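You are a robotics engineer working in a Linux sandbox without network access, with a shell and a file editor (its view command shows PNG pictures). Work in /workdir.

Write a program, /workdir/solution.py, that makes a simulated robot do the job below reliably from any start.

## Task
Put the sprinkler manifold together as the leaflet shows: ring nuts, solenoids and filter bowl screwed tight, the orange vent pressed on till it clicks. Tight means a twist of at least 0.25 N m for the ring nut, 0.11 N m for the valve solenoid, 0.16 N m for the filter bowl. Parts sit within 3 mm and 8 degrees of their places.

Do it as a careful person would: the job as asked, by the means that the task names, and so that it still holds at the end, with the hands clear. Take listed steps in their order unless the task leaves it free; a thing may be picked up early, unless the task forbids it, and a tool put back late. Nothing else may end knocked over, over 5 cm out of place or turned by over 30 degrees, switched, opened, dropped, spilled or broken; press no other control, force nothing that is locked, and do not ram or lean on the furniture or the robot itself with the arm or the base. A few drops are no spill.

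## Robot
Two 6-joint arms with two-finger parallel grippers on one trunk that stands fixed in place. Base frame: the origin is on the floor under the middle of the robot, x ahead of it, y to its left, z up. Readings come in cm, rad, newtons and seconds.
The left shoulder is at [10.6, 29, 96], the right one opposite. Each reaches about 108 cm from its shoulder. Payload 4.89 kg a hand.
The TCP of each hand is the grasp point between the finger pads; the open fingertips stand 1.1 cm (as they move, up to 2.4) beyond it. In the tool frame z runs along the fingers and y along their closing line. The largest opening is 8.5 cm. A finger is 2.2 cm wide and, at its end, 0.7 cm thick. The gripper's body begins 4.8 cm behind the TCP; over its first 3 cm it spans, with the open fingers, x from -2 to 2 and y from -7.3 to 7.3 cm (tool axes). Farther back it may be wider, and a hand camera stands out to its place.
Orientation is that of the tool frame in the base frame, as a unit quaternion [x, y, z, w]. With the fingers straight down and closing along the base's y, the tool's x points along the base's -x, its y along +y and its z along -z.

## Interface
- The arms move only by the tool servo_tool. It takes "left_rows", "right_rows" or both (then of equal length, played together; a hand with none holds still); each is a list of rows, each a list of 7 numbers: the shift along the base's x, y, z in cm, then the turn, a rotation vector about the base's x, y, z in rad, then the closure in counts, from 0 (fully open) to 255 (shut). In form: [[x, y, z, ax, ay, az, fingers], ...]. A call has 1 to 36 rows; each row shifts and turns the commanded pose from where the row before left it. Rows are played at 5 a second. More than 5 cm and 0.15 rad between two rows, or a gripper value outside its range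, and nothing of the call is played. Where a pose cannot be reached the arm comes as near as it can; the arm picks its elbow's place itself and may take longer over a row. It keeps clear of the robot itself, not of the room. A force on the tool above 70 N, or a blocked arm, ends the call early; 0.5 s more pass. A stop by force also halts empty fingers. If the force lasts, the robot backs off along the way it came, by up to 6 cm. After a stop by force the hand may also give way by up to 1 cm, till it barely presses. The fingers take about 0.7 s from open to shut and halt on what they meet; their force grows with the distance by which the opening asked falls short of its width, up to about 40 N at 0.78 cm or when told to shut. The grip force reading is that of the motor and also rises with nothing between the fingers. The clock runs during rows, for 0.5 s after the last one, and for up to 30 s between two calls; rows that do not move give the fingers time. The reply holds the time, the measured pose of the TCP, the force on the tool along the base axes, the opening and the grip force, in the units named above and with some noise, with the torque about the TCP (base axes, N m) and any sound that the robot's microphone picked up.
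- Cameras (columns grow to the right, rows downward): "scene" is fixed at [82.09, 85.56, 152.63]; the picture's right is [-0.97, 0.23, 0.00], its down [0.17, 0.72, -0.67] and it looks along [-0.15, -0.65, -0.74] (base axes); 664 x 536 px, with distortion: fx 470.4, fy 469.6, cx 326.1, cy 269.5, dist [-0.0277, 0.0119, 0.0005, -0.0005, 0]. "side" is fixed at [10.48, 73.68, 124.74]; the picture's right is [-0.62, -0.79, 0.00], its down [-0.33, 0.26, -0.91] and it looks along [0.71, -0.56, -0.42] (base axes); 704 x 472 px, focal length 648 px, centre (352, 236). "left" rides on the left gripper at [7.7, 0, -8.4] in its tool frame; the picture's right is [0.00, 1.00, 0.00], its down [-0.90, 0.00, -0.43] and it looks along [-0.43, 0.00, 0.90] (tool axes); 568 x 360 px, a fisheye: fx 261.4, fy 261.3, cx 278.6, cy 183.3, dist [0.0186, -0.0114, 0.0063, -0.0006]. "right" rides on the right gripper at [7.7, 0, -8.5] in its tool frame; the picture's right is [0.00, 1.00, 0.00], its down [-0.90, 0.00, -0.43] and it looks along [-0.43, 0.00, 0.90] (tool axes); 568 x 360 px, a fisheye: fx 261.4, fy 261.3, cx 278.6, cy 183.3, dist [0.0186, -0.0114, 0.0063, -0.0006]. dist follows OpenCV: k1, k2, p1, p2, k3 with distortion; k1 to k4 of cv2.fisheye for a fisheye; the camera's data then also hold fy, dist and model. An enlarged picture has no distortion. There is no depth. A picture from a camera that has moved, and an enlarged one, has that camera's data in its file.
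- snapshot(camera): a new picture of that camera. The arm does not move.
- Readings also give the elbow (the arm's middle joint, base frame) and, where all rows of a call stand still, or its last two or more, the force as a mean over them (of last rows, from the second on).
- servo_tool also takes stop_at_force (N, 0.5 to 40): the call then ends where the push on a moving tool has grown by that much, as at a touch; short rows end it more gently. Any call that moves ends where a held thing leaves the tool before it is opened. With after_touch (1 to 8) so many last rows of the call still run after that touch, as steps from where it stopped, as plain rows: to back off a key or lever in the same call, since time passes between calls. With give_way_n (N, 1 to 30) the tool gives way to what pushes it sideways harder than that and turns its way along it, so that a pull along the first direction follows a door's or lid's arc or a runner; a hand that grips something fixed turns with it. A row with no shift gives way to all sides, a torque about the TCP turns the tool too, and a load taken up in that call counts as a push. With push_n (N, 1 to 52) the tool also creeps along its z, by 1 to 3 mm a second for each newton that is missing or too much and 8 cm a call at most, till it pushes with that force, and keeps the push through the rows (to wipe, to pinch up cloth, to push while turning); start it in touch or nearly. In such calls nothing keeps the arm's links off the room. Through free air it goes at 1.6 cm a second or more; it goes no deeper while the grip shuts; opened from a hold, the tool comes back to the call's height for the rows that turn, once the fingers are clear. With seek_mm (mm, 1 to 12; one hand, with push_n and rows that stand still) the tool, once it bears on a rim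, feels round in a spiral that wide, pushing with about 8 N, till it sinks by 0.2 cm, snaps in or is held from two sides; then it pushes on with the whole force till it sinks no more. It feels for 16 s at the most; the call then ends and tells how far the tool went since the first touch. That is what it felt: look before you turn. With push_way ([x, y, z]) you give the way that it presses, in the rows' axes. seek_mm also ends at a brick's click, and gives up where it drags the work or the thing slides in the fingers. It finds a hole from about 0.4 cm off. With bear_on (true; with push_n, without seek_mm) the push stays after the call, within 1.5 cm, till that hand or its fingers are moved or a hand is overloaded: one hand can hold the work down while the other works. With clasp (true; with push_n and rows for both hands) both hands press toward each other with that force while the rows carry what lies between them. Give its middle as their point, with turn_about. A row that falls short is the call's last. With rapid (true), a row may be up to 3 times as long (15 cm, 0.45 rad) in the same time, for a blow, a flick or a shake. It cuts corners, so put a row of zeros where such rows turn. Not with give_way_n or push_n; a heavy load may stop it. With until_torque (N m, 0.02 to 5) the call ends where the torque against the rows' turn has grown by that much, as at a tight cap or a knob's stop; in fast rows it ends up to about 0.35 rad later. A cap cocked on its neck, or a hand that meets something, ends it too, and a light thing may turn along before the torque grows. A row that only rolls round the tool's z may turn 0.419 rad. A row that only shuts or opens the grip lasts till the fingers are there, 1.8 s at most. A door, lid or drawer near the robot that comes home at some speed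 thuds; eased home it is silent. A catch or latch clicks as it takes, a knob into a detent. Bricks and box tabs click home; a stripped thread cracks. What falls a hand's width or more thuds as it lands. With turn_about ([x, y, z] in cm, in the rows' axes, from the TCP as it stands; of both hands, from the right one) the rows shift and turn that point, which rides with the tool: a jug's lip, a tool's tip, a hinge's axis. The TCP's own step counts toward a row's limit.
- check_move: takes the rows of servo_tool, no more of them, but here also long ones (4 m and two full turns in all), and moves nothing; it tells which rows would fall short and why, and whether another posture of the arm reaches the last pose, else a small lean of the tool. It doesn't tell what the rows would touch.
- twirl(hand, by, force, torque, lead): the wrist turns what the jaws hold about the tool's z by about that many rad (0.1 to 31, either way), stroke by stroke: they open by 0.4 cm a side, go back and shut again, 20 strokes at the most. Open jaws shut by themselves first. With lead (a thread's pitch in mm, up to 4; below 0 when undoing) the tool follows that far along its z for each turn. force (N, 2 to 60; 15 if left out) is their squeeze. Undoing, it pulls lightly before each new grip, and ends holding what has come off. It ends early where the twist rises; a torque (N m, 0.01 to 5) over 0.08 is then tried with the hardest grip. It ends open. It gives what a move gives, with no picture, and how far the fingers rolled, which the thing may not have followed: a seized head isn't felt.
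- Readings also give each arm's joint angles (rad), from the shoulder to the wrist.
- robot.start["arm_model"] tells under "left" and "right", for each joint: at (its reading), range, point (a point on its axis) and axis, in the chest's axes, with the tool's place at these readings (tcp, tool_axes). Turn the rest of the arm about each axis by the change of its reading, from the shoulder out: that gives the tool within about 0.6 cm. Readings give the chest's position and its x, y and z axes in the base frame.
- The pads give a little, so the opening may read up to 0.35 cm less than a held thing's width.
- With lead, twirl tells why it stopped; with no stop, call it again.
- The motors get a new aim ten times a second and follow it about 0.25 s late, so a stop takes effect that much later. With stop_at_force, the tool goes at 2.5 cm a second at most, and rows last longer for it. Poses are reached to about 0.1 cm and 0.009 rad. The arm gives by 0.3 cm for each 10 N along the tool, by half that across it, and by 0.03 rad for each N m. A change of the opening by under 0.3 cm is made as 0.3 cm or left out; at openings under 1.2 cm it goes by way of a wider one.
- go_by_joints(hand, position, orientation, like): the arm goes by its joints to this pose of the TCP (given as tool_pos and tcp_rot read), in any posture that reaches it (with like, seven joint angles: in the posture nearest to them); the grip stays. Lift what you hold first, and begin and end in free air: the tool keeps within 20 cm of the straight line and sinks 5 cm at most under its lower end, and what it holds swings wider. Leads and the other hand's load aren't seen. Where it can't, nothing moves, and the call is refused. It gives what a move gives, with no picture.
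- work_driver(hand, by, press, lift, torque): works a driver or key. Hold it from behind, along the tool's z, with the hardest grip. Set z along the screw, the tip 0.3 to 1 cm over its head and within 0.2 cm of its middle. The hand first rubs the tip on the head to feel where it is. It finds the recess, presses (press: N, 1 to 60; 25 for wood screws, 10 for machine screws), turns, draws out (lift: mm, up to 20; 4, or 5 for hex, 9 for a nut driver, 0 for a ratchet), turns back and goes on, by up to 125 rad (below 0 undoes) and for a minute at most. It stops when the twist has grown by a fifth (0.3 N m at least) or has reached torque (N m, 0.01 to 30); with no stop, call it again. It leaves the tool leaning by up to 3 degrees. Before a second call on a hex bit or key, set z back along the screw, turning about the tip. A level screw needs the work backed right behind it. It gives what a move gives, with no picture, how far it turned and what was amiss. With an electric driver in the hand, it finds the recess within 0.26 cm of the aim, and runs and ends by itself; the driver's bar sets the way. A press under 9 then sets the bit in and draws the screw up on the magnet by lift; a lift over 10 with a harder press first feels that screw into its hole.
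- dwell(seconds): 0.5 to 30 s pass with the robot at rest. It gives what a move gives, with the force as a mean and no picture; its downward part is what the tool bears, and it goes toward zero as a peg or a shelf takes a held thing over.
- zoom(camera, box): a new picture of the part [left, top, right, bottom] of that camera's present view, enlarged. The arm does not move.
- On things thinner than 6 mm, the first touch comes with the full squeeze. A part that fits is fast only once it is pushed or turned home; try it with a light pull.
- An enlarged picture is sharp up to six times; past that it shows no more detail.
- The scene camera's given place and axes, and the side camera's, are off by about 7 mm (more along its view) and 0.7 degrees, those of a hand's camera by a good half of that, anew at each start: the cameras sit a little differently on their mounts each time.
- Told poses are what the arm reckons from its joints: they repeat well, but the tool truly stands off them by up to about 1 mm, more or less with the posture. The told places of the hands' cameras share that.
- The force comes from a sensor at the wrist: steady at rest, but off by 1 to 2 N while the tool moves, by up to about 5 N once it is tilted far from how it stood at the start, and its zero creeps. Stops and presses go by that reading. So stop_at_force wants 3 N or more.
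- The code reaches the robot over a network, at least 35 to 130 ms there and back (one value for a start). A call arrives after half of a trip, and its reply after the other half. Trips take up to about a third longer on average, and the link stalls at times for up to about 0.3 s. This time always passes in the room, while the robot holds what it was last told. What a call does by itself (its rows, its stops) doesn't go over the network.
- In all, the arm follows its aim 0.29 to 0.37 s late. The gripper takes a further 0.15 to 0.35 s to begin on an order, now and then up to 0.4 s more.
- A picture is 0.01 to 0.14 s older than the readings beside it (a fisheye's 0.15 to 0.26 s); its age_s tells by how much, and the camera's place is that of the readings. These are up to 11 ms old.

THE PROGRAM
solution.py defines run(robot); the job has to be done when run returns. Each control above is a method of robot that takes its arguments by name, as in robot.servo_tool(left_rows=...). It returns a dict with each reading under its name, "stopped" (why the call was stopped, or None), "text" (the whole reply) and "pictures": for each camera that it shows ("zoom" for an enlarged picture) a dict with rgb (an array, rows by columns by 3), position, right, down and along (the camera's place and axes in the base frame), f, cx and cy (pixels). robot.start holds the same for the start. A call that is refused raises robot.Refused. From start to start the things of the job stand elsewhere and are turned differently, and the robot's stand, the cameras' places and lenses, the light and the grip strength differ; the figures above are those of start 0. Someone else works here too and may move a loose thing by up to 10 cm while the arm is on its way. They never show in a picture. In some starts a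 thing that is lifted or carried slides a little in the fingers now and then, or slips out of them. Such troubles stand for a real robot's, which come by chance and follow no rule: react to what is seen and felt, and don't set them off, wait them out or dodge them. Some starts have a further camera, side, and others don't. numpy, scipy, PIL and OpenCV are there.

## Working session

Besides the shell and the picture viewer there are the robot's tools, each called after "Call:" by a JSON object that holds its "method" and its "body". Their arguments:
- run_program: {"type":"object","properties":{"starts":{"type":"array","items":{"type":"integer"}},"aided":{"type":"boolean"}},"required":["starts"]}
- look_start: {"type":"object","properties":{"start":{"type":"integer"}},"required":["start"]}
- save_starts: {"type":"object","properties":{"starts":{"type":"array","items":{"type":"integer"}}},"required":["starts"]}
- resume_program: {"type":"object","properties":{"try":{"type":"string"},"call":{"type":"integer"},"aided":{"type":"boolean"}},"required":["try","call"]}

Start 0 reads:
time: 0.0
left_tool_pos: [63.63, 48.04, 107.42]
left_tcp_rot: [0.0, 1.0, 0.0, 0.0]
left_ft_force: [0.0, 0.0, 0.0]
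left_moment: [0.0, 0.0, 0.0]
left_finger_gap: 8.52
left_grasp_force: 0.0
left_joint angles: [-0.337, 0.182, 0.0, 1.548, 1.73, 1.571, -0.337]
left_elbow: [13.48, 43.87, 137.79]
right_tool_pos: [55.39, -8.21, 109.03]
right_tcp_rot: [-0.003, 1.0, -0.001, 0.001]
right_ft_force: [0.0, 0.0, 0.0]
right_moment: [0.0, 0.0, 0.0]
right_finger_gap: 8.52
right_grasp_force: 0.1
right_joint angles: [0.374, 0.222, 0.0, 1.457, 1.679, 1.573, 0.368]
right_elbow: [14.5, -37.9, 137.48]
chest position: [-0.01, 0.0, 95.99]
chest axes: [[1.0, 0.0004, 0.0], [-0.0004, 1.0, 0.0], [0.0, 0.0, 1.0]]
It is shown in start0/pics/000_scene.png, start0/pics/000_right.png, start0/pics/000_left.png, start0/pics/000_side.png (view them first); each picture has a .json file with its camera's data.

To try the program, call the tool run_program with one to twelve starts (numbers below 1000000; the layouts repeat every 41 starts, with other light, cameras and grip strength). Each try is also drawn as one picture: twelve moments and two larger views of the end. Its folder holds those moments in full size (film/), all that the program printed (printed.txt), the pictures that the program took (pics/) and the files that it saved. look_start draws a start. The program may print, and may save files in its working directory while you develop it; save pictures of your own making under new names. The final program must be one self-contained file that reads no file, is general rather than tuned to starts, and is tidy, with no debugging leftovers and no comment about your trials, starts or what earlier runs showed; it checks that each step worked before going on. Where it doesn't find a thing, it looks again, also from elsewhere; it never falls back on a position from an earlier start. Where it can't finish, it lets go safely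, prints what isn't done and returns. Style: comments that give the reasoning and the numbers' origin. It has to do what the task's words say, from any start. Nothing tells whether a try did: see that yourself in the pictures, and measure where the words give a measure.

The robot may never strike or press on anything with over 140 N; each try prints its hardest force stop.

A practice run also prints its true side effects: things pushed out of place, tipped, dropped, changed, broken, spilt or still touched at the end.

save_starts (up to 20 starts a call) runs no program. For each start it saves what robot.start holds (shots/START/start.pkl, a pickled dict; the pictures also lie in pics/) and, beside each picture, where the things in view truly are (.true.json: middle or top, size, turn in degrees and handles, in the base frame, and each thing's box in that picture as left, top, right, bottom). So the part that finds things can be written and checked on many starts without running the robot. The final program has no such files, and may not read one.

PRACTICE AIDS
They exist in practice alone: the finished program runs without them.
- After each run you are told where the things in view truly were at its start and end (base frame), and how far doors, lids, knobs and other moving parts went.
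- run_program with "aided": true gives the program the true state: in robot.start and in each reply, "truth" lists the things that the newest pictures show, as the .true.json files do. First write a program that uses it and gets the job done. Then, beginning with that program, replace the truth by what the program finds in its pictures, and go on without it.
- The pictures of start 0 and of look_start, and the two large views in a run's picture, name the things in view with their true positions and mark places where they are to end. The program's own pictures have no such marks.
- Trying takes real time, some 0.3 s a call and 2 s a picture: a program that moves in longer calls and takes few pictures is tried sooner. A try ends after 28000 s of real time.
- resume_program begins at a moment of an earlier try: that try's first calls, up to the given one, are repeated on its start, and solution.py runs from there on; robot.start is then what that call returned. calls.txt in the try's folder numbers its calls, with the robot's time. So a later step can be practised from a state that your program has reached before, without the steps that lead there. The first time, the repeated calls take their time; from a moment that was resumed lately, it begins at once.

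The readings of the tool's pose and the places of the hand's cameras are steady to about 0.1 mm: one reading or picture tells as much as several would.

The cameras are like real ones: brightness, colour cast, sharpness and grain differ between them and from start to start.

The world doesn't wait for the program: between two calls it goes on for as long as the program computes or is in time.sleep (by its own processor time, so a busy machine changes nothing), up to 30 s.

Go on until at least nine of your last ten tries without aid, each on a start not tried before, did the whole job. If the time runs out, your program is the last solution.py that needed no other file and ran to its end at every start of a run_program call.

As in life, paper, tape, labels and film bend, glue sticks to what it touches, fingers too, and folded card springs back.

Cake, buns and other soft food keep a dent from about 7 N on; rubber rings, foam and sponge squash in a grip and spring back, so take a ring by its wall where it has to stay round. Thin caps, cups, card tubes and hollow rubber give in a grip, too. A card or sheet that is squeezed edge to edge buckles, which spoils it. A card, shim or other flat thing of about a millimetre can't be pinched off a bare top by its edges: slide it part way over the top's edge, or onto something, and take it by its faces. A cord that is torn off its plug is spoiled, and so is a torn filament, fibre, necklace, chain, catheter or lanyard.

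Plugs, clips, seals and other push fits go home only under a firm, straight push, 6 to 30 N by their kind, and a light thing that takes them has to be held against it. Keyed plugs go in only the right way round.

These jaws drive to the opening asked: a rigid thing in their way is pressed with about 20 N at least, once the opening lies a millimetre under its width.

```bash
cd /workdir; ls -laR . | head -50; cat start0/pics/*.json; nproc; free -g; python3 -c "import cv2, scipy, numpy, sys; print(cv2.__version__, scipy.__version__, numpy.__version__, sys.version)"; pip list 2>/dev/null
```

```text
.:
total 16
drwxr-xr-x  4 agent agent 4096 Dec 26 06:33 .
drwxr-xr-x 22 root  root  4096 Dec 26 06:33 ..
drwxr-xr-x  2 agent agent 4096 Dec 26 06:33 pics
drwxr-xr-x  3 agent agent 4096 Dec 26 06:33 start0

./pics:
total 8
drwxr-xr-x 2 agent agent 4096 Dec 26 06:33 .
drwxr-xr-x 4 agent agent 4096 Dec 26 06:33 ..

./start0:
total 12
drwxr-xr-x 3 agent agent 4096 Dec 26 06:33 .
drwxr-xr-x 4 agent agent 4096 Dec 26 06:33 ..
drwxr-xr-x 2 agent agent 4096 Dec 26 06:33 pics

./start0/pics:
total 1676
drwxr-xr-x 2 agent agent   4096 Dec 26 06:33 .
drwxr-xr-x 3 agent agent   4096 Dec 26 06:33 ..
-rw-r--r-- 1 agent agent    270 Jan  1  1970 000_left.json
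-rw-r--r-- 1 agent agent 331124 Jan  1  1970 000_left.png
-rw-r--r-- 1 agent agent    268 Jan  1  1970 000_right.json
-rw-r--r-- 1 agent agent 285985 Jan  1  1970 000_right.png
-rw-r--r-- 1 agent agent    274 Jan  1  1970 000_scene.json
-rw-r--r-- 1 agent agent 507140 Jan  1  1970 000_scene.png
-rw-r--r-- 1 agent agent    195 Jan  1  1970 000_side.json
-rw-r--r-- 1 agent agent 562217 Jan  1  1970 000_side.png
{"position": [55.94, 47.88, 115.84], "right": [-0.0007, 1.0, 0.0001], "down": [0.9022, 0.0006, 0.4314], "along": [0.4314, 0.0004, -0.9022], "f": 261.4, "cx": 278.6, "cy": 183.3, "fy": 261.3, "dist": [0.0186, -0.0114, 0.0063, -0.0006], "model": "fisheye", "age_s": 0.207}{"position": [47.6, -8.34, 117.54], "right": [-0.0063, 1.0, -0.001], "down": [0.902, 0.0061, 0.4316], "along": [0.4316, 0.0019, -0.9021], "f": 261.4, "cx": 278.6, "cy": 183.3, "fy": 261.3, "dist": [0.0186, -0.0114, 0.0063, -0.0006], "model": "fisheye", "age_s": 0.237}{"position": [82.09, 85.56, 152.63], "right": [-0.9743, 0.2253, 0.0], "down": [0.1675, 0.7242, -0.669], "along": [-0.1507, -0.6518, -0.7433], "f": 470.4, "cx": 326.1, "cy": 269.5, "fy": 469.6, "dist": [-0.0277, 0.0119, 0.0005, -0.0005, 0], "model": "radial", "age_s": 0.056}{"position": [10.48, 73.68, 124.74], "right": [-0.6165, -0.7873, 0.0], "down": [-0.3316, 0.2597, -0.907], "along": [0.7141, -0.5592, -0.4212], "f": 648.4, "cx": 352.0, "cy": 236.0, "age_s": 0.08}2
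               total        used        free      shared  buff/cache   available
Mem:               3           0           3           0           0           3
Swap:              0           0           0
4.12.0 1.16.1 2.3.5 3.13.15 (main, Aug  5 2026, 12:25:43) [GCC 15.3.0]
```

View /workdir/start0/pics/000_scene.png

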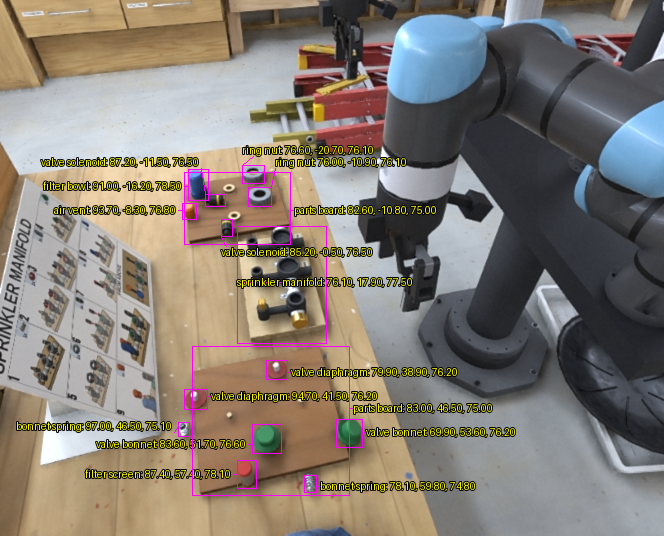

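View /workdir/start0/pics/000_right.png

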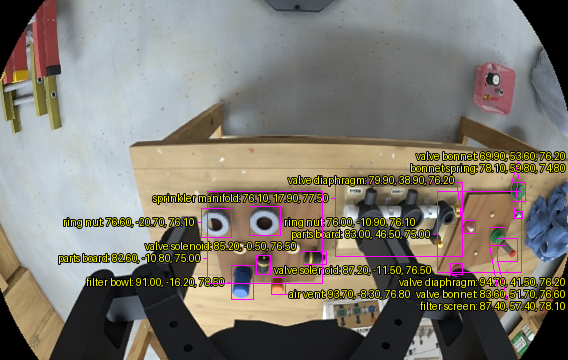

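View /workdir/start0/pics/000_left.png

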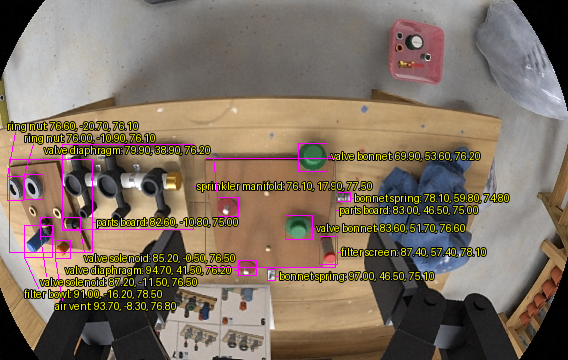

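View /workdir/start0/pics/000_side.png

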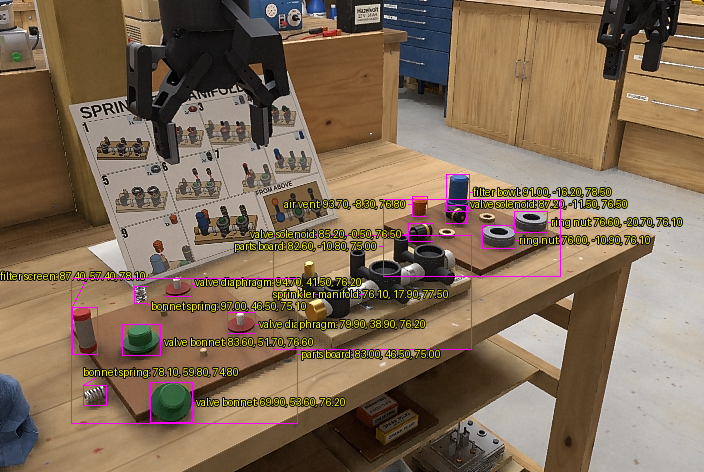

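Call:
{"method": "save_starts", "body": {"starts": [0,1,2,3,4,5,6,7,8,9,10,11,12,13,14,15,16,17,18,19]}}

```text
shots/0: start.pkl, pics/000_scene.true.json, pics/000_right.true.json, pics/000_left.true.json, pics/000_side.true.json
shots/1: start.pkl, pics/000_scene.true.json, pics/000_right.true.json, pics/000_left.true.json, pics/000_side.true.json
shots/2: start.pkl, pics/000_scene.true.json, pics/000_right.true.json, pics/000_left.true.json, pics/000_side.true.json
shots/3: start.pkl, pics/000_scene.true.json, pics/000_right.true.json, pics/000_left.true.json, pics/000_side.true.json
shots/4: start.pkl, pics/000_scene.true.json, pics/000_right.true.json, pics/000_left.true.json, pics/000_side.true.json
shots/5: start.pkl, pics/000_scene.true.json, pics/000_right.true.json, pics/000_left.true.json, pics/000_side.true.json
shots/6: start.pkl, pics/000_scene.true.json, pics/000_right.true.json, pics/000_left.true.json, pics/000_side.true.json
shots/7: start.pkl, pics/000_scene.true.json, pics/000_right.true.json, pics/000_left.true.json, pics/000_side.true.json
shots/8: start.pkl, pics/000_scene.true.json, pics/000_right.true.json, pics/000_left.true.json, pics/000_side.true.json
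shots/9: start.pkl, pics/000_scene.true.json, pics/000_right.true.json, pics/000_left.true.json, pics/000_side.true.json
shots/10: start.pkl, pics/000_scene.true.json, pics/000_right.true.json, pics/000_left.true.json, pics/000_side.true.json
shots/11: start.pkl, pics/000_scene.true.json, pics/000_right.true.json, pics/000_left.true.json, pics/000_side.true.json
shots/12: start.pkl, pics/000_scene.true.json, pics/000_right.true.json, pics/000_left.true.json, pics/000_side.true.json
shots/13: start.pkl, pics/000_scene.true.json, pics/000_right.true.json, pics/000_left.true.json, pics/000_side.true.json
shots/14: start.pkl, pics/000_scene.true.json, pics/000_right.true.json, pics/000_left.true.json, pics/000_side.true.json
shots/15: start.pkl, pics/000_scene.true.json, pics/000_right.true.json, pics/000_left.true.json, pics/000_side.true.json
shots/16: start.pkl, pics/000_scene.true.json, pics/000_right.true.json, pics/000_left.true.json, pics/000_side.true.json
shots/17: start.pkl, pics/000_scene.true.json, pics/000_right.true.json, pics/000_left.true.json, pics/000_side.true.json
shots/18: start.pkl, pics/000_scene.true.json, pics/000_right.true.json, pics/000_left.true.json, pics/000_side.true.json
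shots/19: start.pkl, pics/000_scene.true.json, pics/000_right.true.json, pics/000_left.true.json, pics/000_side.true.json
```

```bash
cd /workdir; cat > solution.py <<'EOF'
import pickle
def run(robot):
    s=robot.start
    for k,v in s.items():
        if k!='pictures': print(k, repr(v))
    print({k:{a:(b if a!='rgb' else b.shape) for a,b in v.items()} for k,v in s['pictures'].items()})
    r=robot.zoom(camera='side', box=[60,60,350,290])
    print(r['text'])
    print({k:{a:(b if a!='rgb' else b.shape) for a,b in v.items()} for k,v in r['pictures'].items()})
    r=robot.zoom(camera='scene', box=[0,180,170,430])
    r=robot.zoom(camera='side', box=[280,220,480,350])
    r=robot.zoom(camera='side', box=[60,270,300,430])
    r=robot.zoom(camera='side', box=[390,160,570,280])
    print(dir(robot))
EOF
```

```text
(no output)
```

Call:
{"method": "run_program", "body": {"starts": [0], "aided": true}}

```text
start 0: the program ran to its end; ended at 0 s after 5 calls; force stops 0; side effects: none; picture: runs/002_start0/film.png
truly, at the start (base frame, cm): sprinkler manifold middle [76.1, 17.9, 77.5], turned -91.0 degrees; valve diaphragm middle [79.9, 38.9, 76.2], turned 171.0 degrees; bonnet spring middle [78.1, 59.8, 74.8], turned 179.0 degrees; valve bonnet middle [69.9, 53.6, 76.2], turned 18.0 degrees; valve diaphragm middle [94.7, 41.5, 76.2], turned -52.0 degrees; bonnet spring middle [97.0, 46.5, 75.1], turned -147.0 degrees; valve bonnet middle [83.6, 51.7, 76.6], turned 16.0 degrees; filter screen middle [87.4, 57.4, 78.1], turned -55.0 degrees; ring nut middle [76.0, -10.9, 76.1], turned 27.0 degrees; valve solenoid middle [87.2, -11.5, 76.5], turned 1.0 degrees; ring nut middle [76.6, -20.7, 76.1], turned 82.0 degrees; valve solenoid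 middle [85.2, -0.5, 76.5], turned 85.0 degrees; filter bowl middle [91.0, -16.2, 78.5], turned -89.0 degrees; air vent middle [93.7, -8.3, 76.8], turned 97.0 degrees; parts board middle [83.0, 46.5, 75.0], turned -90.0 degrees; parts board middle [82.6, -10.8, 75.0], turned -89.0 degrees
truly, at the end (base frame, cm): sprinkler manifold middle [76.1, 17.9, 77.5], turned -91.0 degrees; valve diaphragm middle [79.9, 38.9, 76.2], turned 171.0 degrees; bonnet spring middle [78.1, 59.8, 74.8], turned 179.0 degrees; valve bonnet middle [69.9, 53.6, 76.2], turned 18.0 degrees; valve diaphragm middle [94.7, 41.5, 76.2], turned -52.0 degrees; bonnet spring middle [97.0, 46.5, 75.1], turned -147.0 degrees; valve bonnet middle [83.6, 51.7, 76.6], turned 16.0 degrees; filter screen middle [87.4, 57.4, 78.1], turned -55.0 degrees; ring nut middle [76.0, -10.9, 76.1], turned 27.0 degrees; valve solenoid middle [87.2, -11.5, 76.5], turned 1.0 degrees; ring nut middle [76.6, -20.7, 76.1], turned 82.0 degrees; valve solenoid middle [85.2, -0.5, 76.5], turned 85.0 degrees; filter bowl middle [91.0, -16.2, 78.5], turned -89.0 degrees; air vent middle [93.7, -8.3, 76.8], turned 97.0 degrees; parts board middle [83.0, 46.5, 75.0], turned -90.0 degrees; parts board middle [82.6, -10.8, 75.0], turned -89.0 degrees
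1.87, 37.24], [55.39, -8.23, 27.24]], 'axis': [[0.0, 0.0, 1.0], [-0.3655, 0.9308, 0.0], [0.0, 0.0, 0.0], [-0.3655, 0.9308, 0.0], [0.3655, -0.9308, 0.0], [-0.9308, -0.3655, -0.0004], [0.0009, -0.0014, -1.0]], 'slides': [False, False, False, False, False, False, False], 'tcp': [55.4, -8.25, 13.04], 'tool_axes': [[-1.0, -0.0055, -0.0009], [-0.0055, 1.0, -0.0014], [0.0009, -0.0014, -1.0]]}}
{'scene': {'position': array([ 82.09,  85.56, 152.63]), 'right': array([-0.9743,  0.2253,  0.    ]), 'down': array([ 0.1675,  0.7242, -0.669 ]), 'along': array([-0.1507, -0.6518, -0.7433]), 'f': 470.4, 'cx': 326.1, 'cy': 269.5, 'fy': 469.6, 'dist': array([-0.0277,  0.0119,  0.0005, -0.0005,  0.    ]), 'model': 'radial', 'age_s': 0.056, 'rgb': (536, 664, 3)}, 'right': {'position': array([ 47.6 ,  -8.34, 117.54]), 'right': array([-0.0063,  1.    , -0.001 ]), 'down': array([0.902 , 0.0061, 0.4316]), 'along': array([ 0.4316,  0.0019, -0.9021]), 'f': 261.4, 'cx': 278.6, 'cy': 183.3, 'fy': 261.3, 'dist': array([ 0.0186, -0.0114,  0.0063, -0.0006]), 'model': 'fisheye', 'age_s': 0.237, 'rgb': (360, 568, 3)}, 'left': {'position': array([ 55.94,  47.88, 115.84]), 'right': array([-7.e-04,  1.e+00,  1.e-04]), 'down': array([9.022e-01, 6.000e-04, 4.314e-01]), 'along': array([ 4.314e-01,  4.000e-04, -9.022e-01]), 'f': 261.4, 'cx': 278.6, 'cy': 183.3, 'fy': 261.3, 'dist': array([ 0.0186, -0.0114,  0.0063, -0.0006]), 'model': 'fisheye', 'age_s': 0.207, 'rgb': (360, 568, 3)}, 'side': {'position': array([ 10.48,  73.68, 124.74]), 'right': array([-0.6165, -0.7873,  0.    ]), 'down': array([-0.3316,  0.2597, -0.907 ]), 'along': array([ 0.7141, -0.5592, -0.4212]), 'f': 648.4, 'cx': 352.0, 'cy': 236.0, 'age_s': 0.08, 'rgb': (472, 704, 3)}}
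2.05 times; it has an f, cx and cy of its own
{'zoom': {'position': array([ 10.48,  73.68, 124.74]), 'right': array([-0.6165, -0.7873,  0.    ]), 'down': array([-0.3316,  0.2597, -0.907 ]), 'along': array([ 0.7141, -0.5592, -0.4212]), 'f': 1330.6, 'cx': 653.7, 'cy': 361.2, 'age_s': 0.094, 'rgb': (472, 704, 3)}}
['Refused', '__class__', '__delattr__', '__dict__', '__dir__', '__doc__', '__eq__', '__firstlineno__', '__format__', '__ge__', '__getattr__', '__getattribute__', '__getstate__', '__gt__', '__hash__', '__init__', '__init_subclass__', '__le__', '__lt__', '__module__', '__ne__', '__new__', '__reduce__', '__reduce_ex__', '__repr__', '__setattr__', '__sizeof__', '__static_attributes__', '__str__', '__subclasshook__', '__weakref__', '_answer', '_n', 'start']
```

```bash
cd /workdir; ls -R runs/002_start0; cat runs/002_start0/printed.txt | cut -c1-6000; cat runs/002_start0/calls.txt; cat shots/0/pics/000_side.true.json
```

```text
runs/002_start0:
calls.txt
film
film.png
pics
printed.txt
solution.py

runs/002_start0/film:
00_0s.png
01_0s.png
02_0s.png
03_0s.png
04_0s.png
05_0s.png
06_0s.png
07_0s.png
08_0s.png
09_0s.png
10_0s.png
11_0s.png

runs/002_start0/pics:
000_left.json
000_left.png
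000_right.json
000_right.png
000_scene.json
000_scene.png
000_side.json
000_side.png
001_zoom.json
001_zoom.png
002_zoom.json
002_zoom.png
003_zoom.json
003_zoom.png
004_zoom.json
004_zoom.png
005_zoom.json
005_zoom.png
stopped None
text 'time: 0.0\nleft_tool_pos: [63.63, 48.04, 107.42]\nleft_tcp_rot: [0.0, 1.0, 0.0, 0.0]\nleft_ft_force: [0.0, 0.0, 0.0]\nleft_moment: [0.0, 0.0, 0.0]\nleft_finger_gap: 8.52\nleft_grasp_force: 0.0\nleft_joint angles: [-0.337, 0.182, 0.0, 1.548, 1.73, 1.571, -0.337]\nleft_elbow: [13.48, 43.87, 137.79]\nright_tool_pos: [55.39, -8.21, 109.03]\nright_tcp_rot: [-0.003, 1.0, -0.001, 0.001]\nright_ft_force: [0.0, 0.0, 0.0]\nright_moment: [0.0, 0.0, 0.0]\nright_finger_gap: 8.52\nright_grasp_force: 0.1\nright_joint angles: [0.374, 0.222, 0.0, 1.457, 1.679, 1.573, 0.368]\nright_elbow: [14.5, -37.9, 137.48]\nchest position: [-0.01, 0.0, 95.99]\nchest axes: [[1.0, 0.0004, 0.0], [-0.0004, 1.0, 0.0], [0.0, 0.0, 1.0]]'
time 0.0
left_tool_pos [63.63, 48.04, 107.42]
left_tcp_rot [0.0, 1.0, 0.0, 0.0]
left_ft_force [0.0, 0.0, 0.0]
left_moment [0.0, 0.0, 0.0]
left_finger_gap 8.52
left_grasp_force 0.0
left_joint angles [-0.337, 0.182, 0.0, 1.548, 1.73, 1.571, -0.337]
left_elbow [13.48, 43.87, 137.79]
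right_tool_pos [55.39, -8.21, 109.03]
right_tcp_rot [-0.003, 1.0, -0.001, 0.001]
right_ft_force [0.0, 0.0, 0.0]
right_moment [0.0, 0.0, 0.0]
right_finger_gap 8.52
right_grasp_force 0.1
right_joint angles [0.374, 0.222, 0.0, 1.457, 1.679, 1.573, 0.368]
right_elbow [14.5, -37.9, 137.48]
chest position [-0.01, 0.0, 95.99]
chest axes [[1.0, 0.0004, 0.0], [-0.0004, 1.0, 0.0], [0.0, 0.0, 1.0]]
truth [{'name': 'sprinkler manifold', 'centre': [76.1, 17.9, 77.5], 'size': [27.0, 15.0, 7.0], 'yaw': -91.0, 'tilt': 0, 'foot_top_z': [74.0, 81.0]}, {'name': 'valve diaphragm', 'centre': [79.9, 38.9, 76.2], 'size': [3.7, 3.7, 2.0], 'yaw': 171.0, 'tilt': 0, 'foot_top_z': [75.2, 77.2]}, {'name': 'bonnet spring', 'centre': [78.1, 59.8, 74.8], 'size': [1.6, 1.6, 2.2], 'yaw': 179.0, 'tilt': 90, 'foot_top_z': [73.8, 75.8]}, {'name': 'valve bonnet', 'centre': [69.9, 53.6, 76.2], 'size': [4.7, 4.7, 2.8], 'yaw': 18.0, 'tilt': 32, 'foot_top_z': [73.4, 78.9]}, {'name': 'valve diaphragm', 'centre': [94.7, 41.5, 76.2], 'size': [3.7, 3.7, 2.0], 'yaw': -52.0, 'tilt': 0, 'foot_top_z': [75.2, 77.2]}, {'name': 'bonnet spring', 'centre': [97.0, 46.5, 75.1], 'size': [1.6, 1.6, 2.2], 'yaw': -147.0, 'tilt': 0, 'foot_top_z': [74.0, 76.2]}, {'name': 'valve bonnet', 'centre': [83.6, 51.7, 76.6], 'size': [4.7, 4.7, 2.8], 'yaw': 16.0, 'tilt': 0, 'foot_top_z': [75.2, 78.0]}, {'name': 'filter screen', 'centre': [87.4, 57.4, 78.1], 'size': [2.2, 2.2, 5.8], 'yaw': -55.0, 'tilt': 0, 'foot_top_z': [75.2, 81.0]}, {'name': 'ring nut', 'centre': [76.0, -10.9, 76.1], 'size': [5.8, 5.8, 1.8], 'yaw': 27.0, 'tilt': 0, 'foot_top_z': [75.2, 77.0]}, {'name': 'valve solenoid', 'centre': [87.2, -11.5, 76.5], 'size': [2.6, 2.6, 4.8], 'yaw': 1.0, 'tilt': 90, 'foot_top_z': [75.2, 77.7]}, {'name': 'ring nut', 'centre': [76.6, -20.7, 76.1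], 'size': [5.8, 5.8, 1.8], 'yaw': 82.0, 'tilt': 0, 'foot_top_z': [75.2, 77.0]}, {'name': 'valve solenoid', 'centre': [85.2, -0.5, 76.5], 'size': [2.6, 2.6, 4.8], 'yaw': 85.0, 'tilt': 90, 'foot_top_z': [75.2, 77.7]}, {'name': 'filter bowl', 'centre': [91.0, -16.2, 78.5], 'size': [4.3, 4.3, 6.7], 'yaw': -89.0, 'tilt': 0, 'foot_top_z': [75.2, 81.9]}, {'name': 'air vent', 'centre': [93.7, -8.3, 76.8], 'size': [2.9, 2.9, 3.2], 'yaw': 97.0, 'tilt': 0, 'foot_top_z': [75.2, 78.4]}, {'name': 'parts board', 'centre': [83.0, 46.5, 75.0], 'size': [22.0, 24.0, 2.1], 'yaw': -90.0, 'tilt': 0, 'foot_top_z': [74.0, 76.1]}, {'name': 'parts board', 'centre': [82.6, -10.8, 75.0], 'size': [22.0, 24.0, 2.0], 'yaw': -89.0, 'tilt': 0, 'foot_top_z': [74.0, 76.0]}]
arm_model {'left': {'at': [-0.33737, 0.18134, 0.0, 1.54776, 1.72962, 1.5701, -0.33755], 'range': [[-2.96706, 2.96706], [-1.65806, 1.95477], [0.0, 0.0], [0.03491, 2.86234], [-1.15192, 4.76475], [-2.96706, 2.96706], [-3.05433, 3.05433]], 'point': [[6.0, 42.0, 0.0], [10.57, 28.98, 0.0], [10.57, 28.98, 0.0], [13.47, 43.88, 41.8], [50.0, 56.69, 35.62], [54.2, 44.71, 35.62], [63.64, 48.01, 25.63]], 'axis': [[0.0, 0.0, -1.0], [-0.331, 0.9436, 0.0], [0.0, 0.0, 0.0], [-0.331, 0.9436, 0.0], [0.331, -0.9436, 0.0], [0.9436, 0.331, 0.0004], [-0.0007, 0.0005, 1.0]], 'slides': [False, False, False, False, False, False, False], 'tcp': [63.65, 48.0, 11.42], 'tool_axes': [[-1.0, 0.0003, -0.0007], [0.0003, 1.0, -0.0005], [0.0007, -0.0005, -1.0]]}, 'right': {'at': [0.3742, 0.22148, 0.0, 1.45718, 1.67918, 1.57237, 0.36879], 'range': [[-2.96706, 2.96706], [-1.65806, 1.95477], [0.0, 0.0], [0.03491, 2.86234], [-1.15192, 4.76475], [-2.96706, 2.96706], [-3.05433, 3.05433]], 'point': [[6.0, -42.0, 0.0], [0.96, -29.16, 0.0], [0.96, -29.16, 0.0], [14.44, -37.93,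 41.46], [50.71, -23.69, 37.24], [46.07, -11.87, 37.24], [55.39, -8.23, 27.24]], 'axis': [[0.0, 0.0, 1.0], [-0.3655, 0.9308, 0.0], [0.0, 0.0, 0.0], [-0.3655, 0.9308, 0.0], [0.3655, -0.9308, 0.0], [-0.9308, -0.3655, -0.0004], [0.0009, -0.0014, -1.0]], 'slides': [False, False, False, False, False, False, False], 'tcp': [55.4, -8.25, 13.04], 'tool_axes': [[-1.0, -0.0055, -0.0009], [-0.0055, 1.0, -0.0014], [0.0009, -0.0014, -1.0]]}}
{'scene': {'position': array([ 82.09,  85.56, 152.63]), 'right': array([-0.9743,  0.2253,  0.    ]), 'down': array([ 0.1675,  0.7242, -0.669 ]), 'along': array([-0.1507, -0.6518, -0.7433]), 'f': 470.4, 'cx': 326.1, 'cy': 269.5, 'fy': 469.6, 'dist': array([-0.0277,  0.0119,  0.0005, -0.0005,  0.    ]), 'model': 'radial', 'age_s': 0.056, 'rgb': (536, 664, 3)}, 'right': {'position': array([ 47.6 ,  -8.34, 117.54]), 'right': array([-0.0063,  1.    , -0.001 ]), 'down': array([0.902 , 0.0061, 0.4316]), 'along': array([ 0.4316,  0.0019, -0.9021]), 'f': 261.4, 'cx': 278.6, 'cy': 183.3, 'fy': 261.3, 'dist': array([ 0.0186, -0.0114,  0.0063, -0.0006]), 'model': 'fisheye', 'age_s': 0.237, 'rgb': (360, 568, 3)}, 'left': {'position': array([ 55.94,  47.88, 115.84]), 'right': array([-7.e-04,  1.e+00,  1.e-04]), 'down': array([9.022e-01, 6.000e-04, 4.314e-01]), 'along': array([ 4.314e-01,  4.000e-04, -9.022e-01]), 'f': 261.4, 'cx': 278.6, 'cy': 183.3, 'fy': 261.3, 'dist': array([ 0.0186, -0.0114,  0.0063, -0.0006]), 'model': 'fisheye', 'age_s': 0.207, 'rgb': (360, 568, 3)}, 'side': {'position': array([ 10.48,  73.68, 124.74]), 'right': array([-0.6165, -0.7873,  0.    ]), 'down': array([-0.3316,  0.2597, -0.907 ]), 'along': array([ 0.7141, -0.5592, -0.4212]), 'f': 648.4, 'cx': 352.0, 'cy': 236.0, 'age_s': 0.08, 'rgb': (472, 704, 3)}}
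2.05 times; it has an f, cx and cy of its own
{'zoom': {'position': array([ 10.48,  73.68, 124.74]), 'right': array([-0.6165, -0.7873,  0.    ]), 'down': array([-0.3316,  0.2597, -0.907 ]), 'along': array([ 0.7141, -0.5592, -0.4212]), 'f': 1330.6, 'cx': 653.7, 'cy': 361.2, 'age_s': 0.094, 'rgb': (472, 704, 3)}}
['Refused', '__class__', '__delattr__', '__dict__', '__dir__', '__doc__', '__eq__', '__firstlineno__', '__format__', '__ge__', '__getattr__', '__getattribute__', '__getstate__', '__gt__', '__hash__', '__init__', '__init_subclass__', '__le__', '__lt__', '__module__', '__ne__', '__new__', '__reduce__', '__reduce_ex__', '__repr__', '__setattr__', '__sizeof__', '__static_attributes__', '__str__', '__subclasshook__', '__weakref__', '_answer', '_n', 'start']
1 0.1 s zoom
2 0.2 s zoom
3 0.3 s zoom
4 0.3 s zoom
5 0.4 s zoom
{"time_s": 0.0, "things": [{"name": "sprinkler manifold", "centre": [76.1, 17.9, 77.5], "size": [27.0, 15.0, 7.0], "yaw": -91.0, "tilt": 0, "foot_top_z": [74.0, 81.0], "box": [273, 235, 471, 349]}, {"name": "valve diaphragm", "centre": [79.9, 38.9, 76.2], "size": [3.7, 3.7, 2.0], "yaw": 171.0, "tilt": 0, "foot_top_z": [75.2, 77.2], "box": [227, 312, 255, 333]}, {"name": "bonnet spring", "centre": [78.1, 59.8, 74.8], "size": [1.6, 1.6, 2.2], "yaw": 179.0, "tilt": 90, "foot_top_z": [73.8, 75.8], "box": [83, 385, 106, 405]}, {"name": "valve bonnet", "centre": [69.9, 53.6, 76.2], "size": [4.7, 4.7, 2.8], "yaw": 18.0, "tilt": 32, "foot_top_z": [73.4, 78.9], "box": [150, 382, 192, 422]}, {"name": "valve diaphragm", "centre": [94.7, 41.5, 76.2], "size": [3.7, 3.7, 2.0], "yaw": -52.0, "tilt": 0, "foot_top_z": [75.2, 77.2], "box": [165, 278, 191, 296]}, {"name": "bonnet spring", "centre": [97.0, 46.5, 75.1], "size": [1.6, 1.6, 2.2], "yaw": -147.0, "tilt": 0, "foot_top_z":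 [74.0, 76.2], "box": [134, 286, 147, 303]}, {"name": "valve bonnet", "centre": [83.6, 51.7, 76.6], "size": [4.7, 4.7, 2.8], "yaw": 16.0, "tilt": 0, "foot_top_z": [75.2, 78.0], "box": [122, 324, 160, 355]}, {"name": "filter screen", "centre": [87.4, 57.4, 78.1], "size": [2.2, 2.2, 5.8], "yaw": -55.0, "tilt": 0, "foot_top_z": [75.2, 81.0], "box": [72, 307, 97, 354]}, {"name": "ring nut", "centre": [76.0, -10.9, 76.1], "size": [5.8, 5.8, 1.8], "yaw": 27.0, "tilt": 0, "foot_top_z": [75.2, 77.0], "box": [482, 225, 515, 248]}, {"name": "valve solenoid", "centre": [87.2, -11.5, 76.5], "size": [2.6, 2.6, 4.8], "yaw": 1.0, "tilt": 90, "foot_top_z": [75.2, 77.7], "box": [445, 205, 466, 223]}, {"name": "ring nut", "centre": [76.6, -20.7, 76.1], "size": [5.8, 5.8, 1.8], "yaw": 82.0, "tilt": 0, "foot_top_z": [75.2, 77.0], "box": [514, 211, 547, 232]}, {"name": "valve solenoid", "centre": [85.2, -0.5, 76.5], "size": [2.6, 2.6, 4.8], "yaw": 85.0, "tilt": 90, "foot_top_z": [75.2, 77.7], "box": [408, 223, 433, 241]}, {"name": "filter bowl", "centre": [91.0, -16.2, 78.5], "size": [4.3, 4.3, 6.7], "yaw": -89.0, "tilt": 0, "foot_top_z": [75.2, 81.9], "box": [446, 174, 469, 211]}, {"name": "air vent", "centre": [93.7, -8.3, 76.8], "size": [2.9, 2.9, 3.2], "yaw": 97.0, "tilt": 0, "foot_top_z": [75.2, 78.4], "box": [412, 196, 427, 216]}, {"name": "parts board", "centre": [83.0, 46.5, 75.0], "size": [22.0, 24.0, 2.1], "yaw": -90.0, "tilt": 0, "foot_top_z": [74.0, 76.1], "box": [71, 278, 297, 423]}, {"name": "parts board", "centre": [82.6, -10.8, 75.0], "size": [22.0, 24.0, 2.0], "yaw": -89.0, "tilt": 0, "foot_top_z": [74.0, 76.0], "box": [383, 199, 560, 276]}]}
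```

View /workdir/runs/002_start0/pics/001_zoom.png

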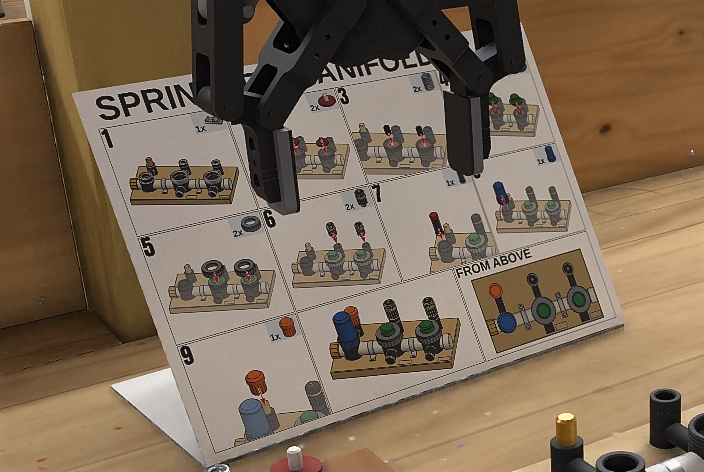

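View /workdir/runs/002_start0/pics/002_zoom.png

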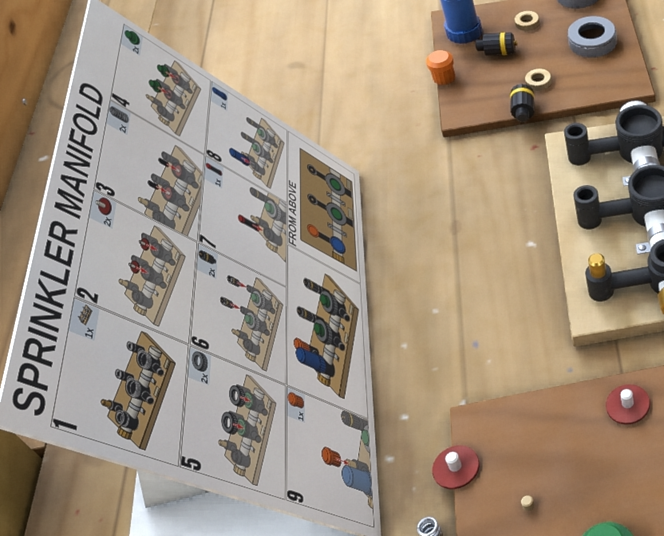

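View /workdir/runs/002_start0/pics/003_zoom.png

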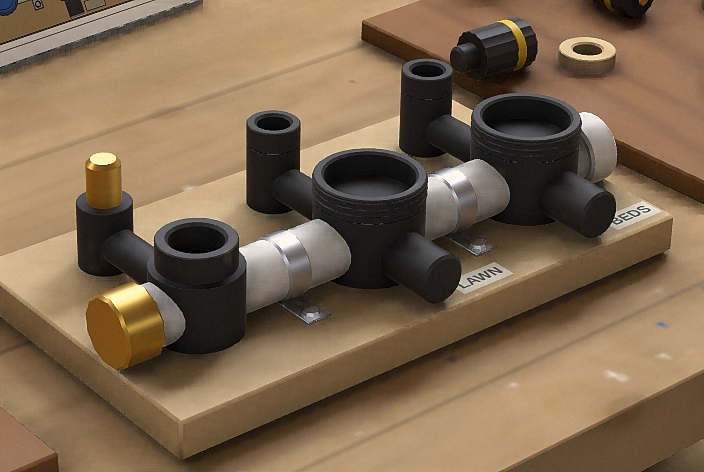

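View /workdir/runs/002_start0/pics/004_zoom.png

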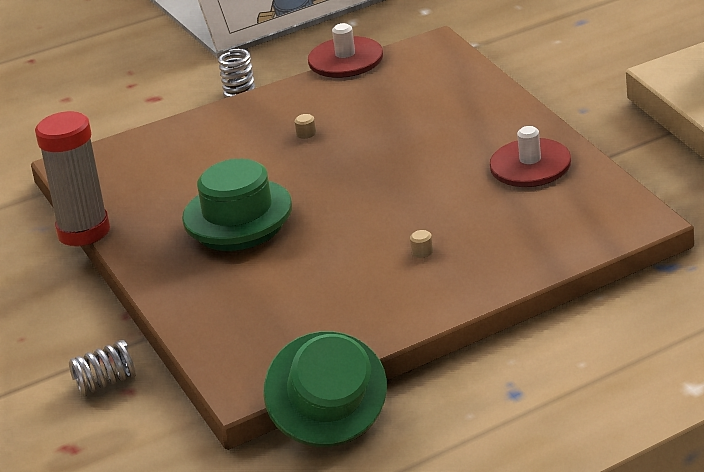

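View /workdir/runs/002_start0/pics/005_zoom.png

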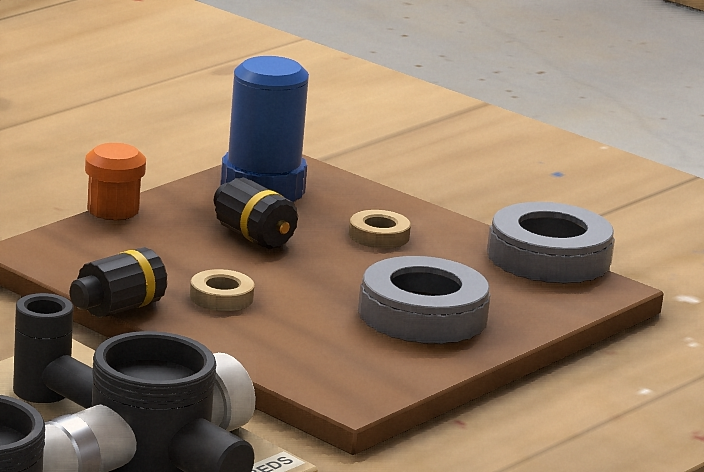

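View /workdir/runs/002_start0/film.png

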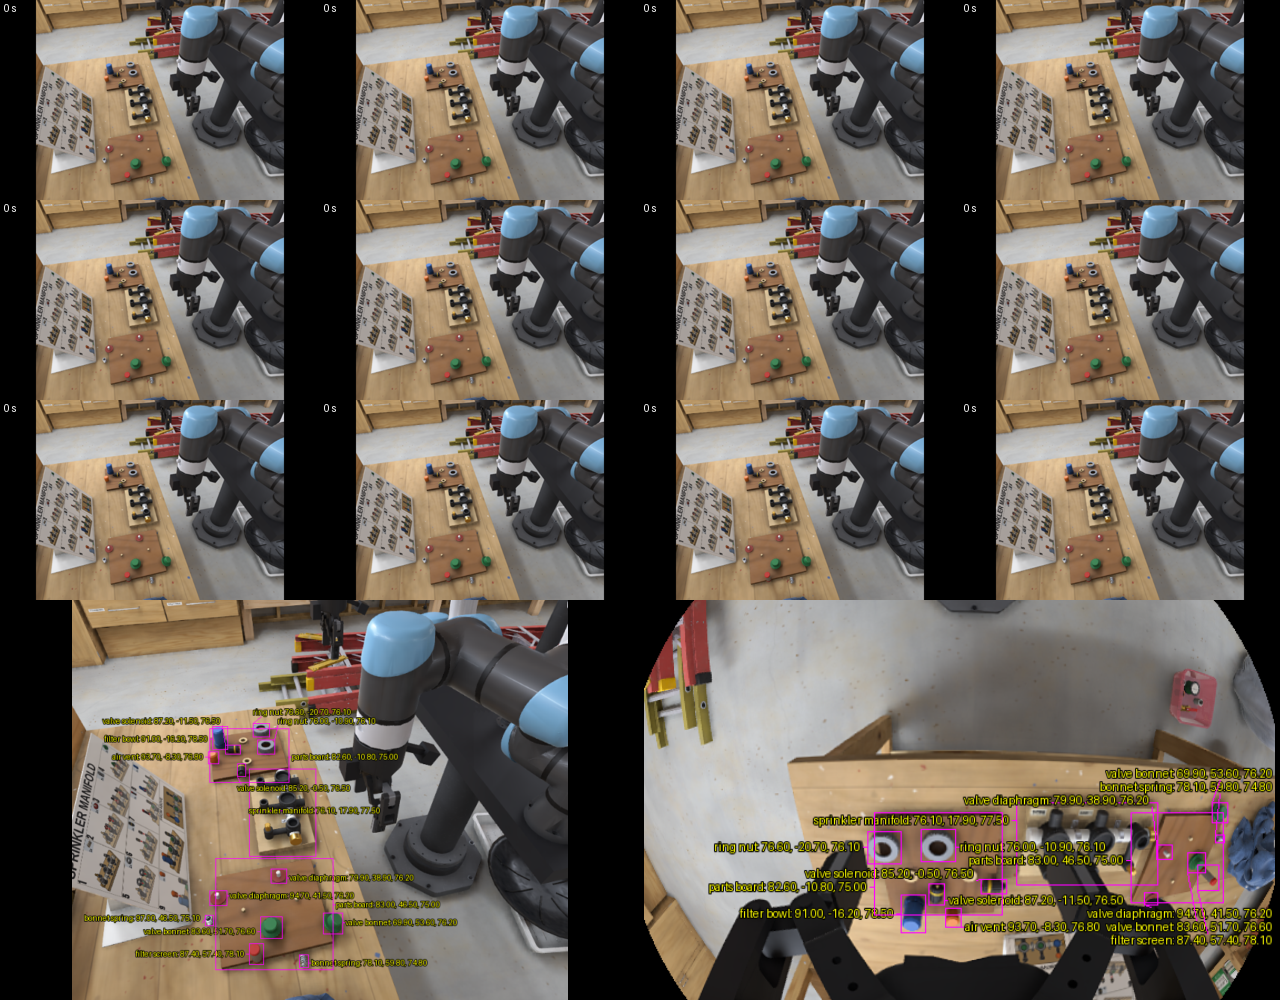

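Call:
{"method": "save_starts", "body": {"starts": [20,21,22,23,24,25,26,27]}}

```text
shots/20: start.pkl, pics/000_scene.true.json, pics/000_right.true.json, pics/000_left.true.json, pics/000_side.true.json
shots/21: start.pkl, pics/000_scene.true.json, pics/000_right.true.json, pics/000_left.true.json, pics/000_side.true.json
shots/22: start.pkl, pics/000_scene.true.json, pics/000_right.true.json, pics/000_left.true.json, pics/000_side.true.json
shots/23: start.pkl, pics/000_scene.true.json, pics/000_right.true.json, pics/000_left.true.json, pics/000_side.true.json
shots/24: start.pkl, pics/000_scene.true.json, pics/000_right.true.json, pics/000_left.true.json, pics/000_side.true.json
shots/25: start.pkl, pics/000_scene.true.json, pics/000_right.true.json, pics/000_left.true.json, pics/000_side.true.json
shots/26: start.pkl, pics/000_scene.true.json, pics/000_right.true.json, pics/000_left.true.json, pics/000_side.true.json
shots/27: start.pkl, pics/000_scene.true.json, pics/000_right.true.json, pics/000_left.true.json, pics/000_side.true.json
```

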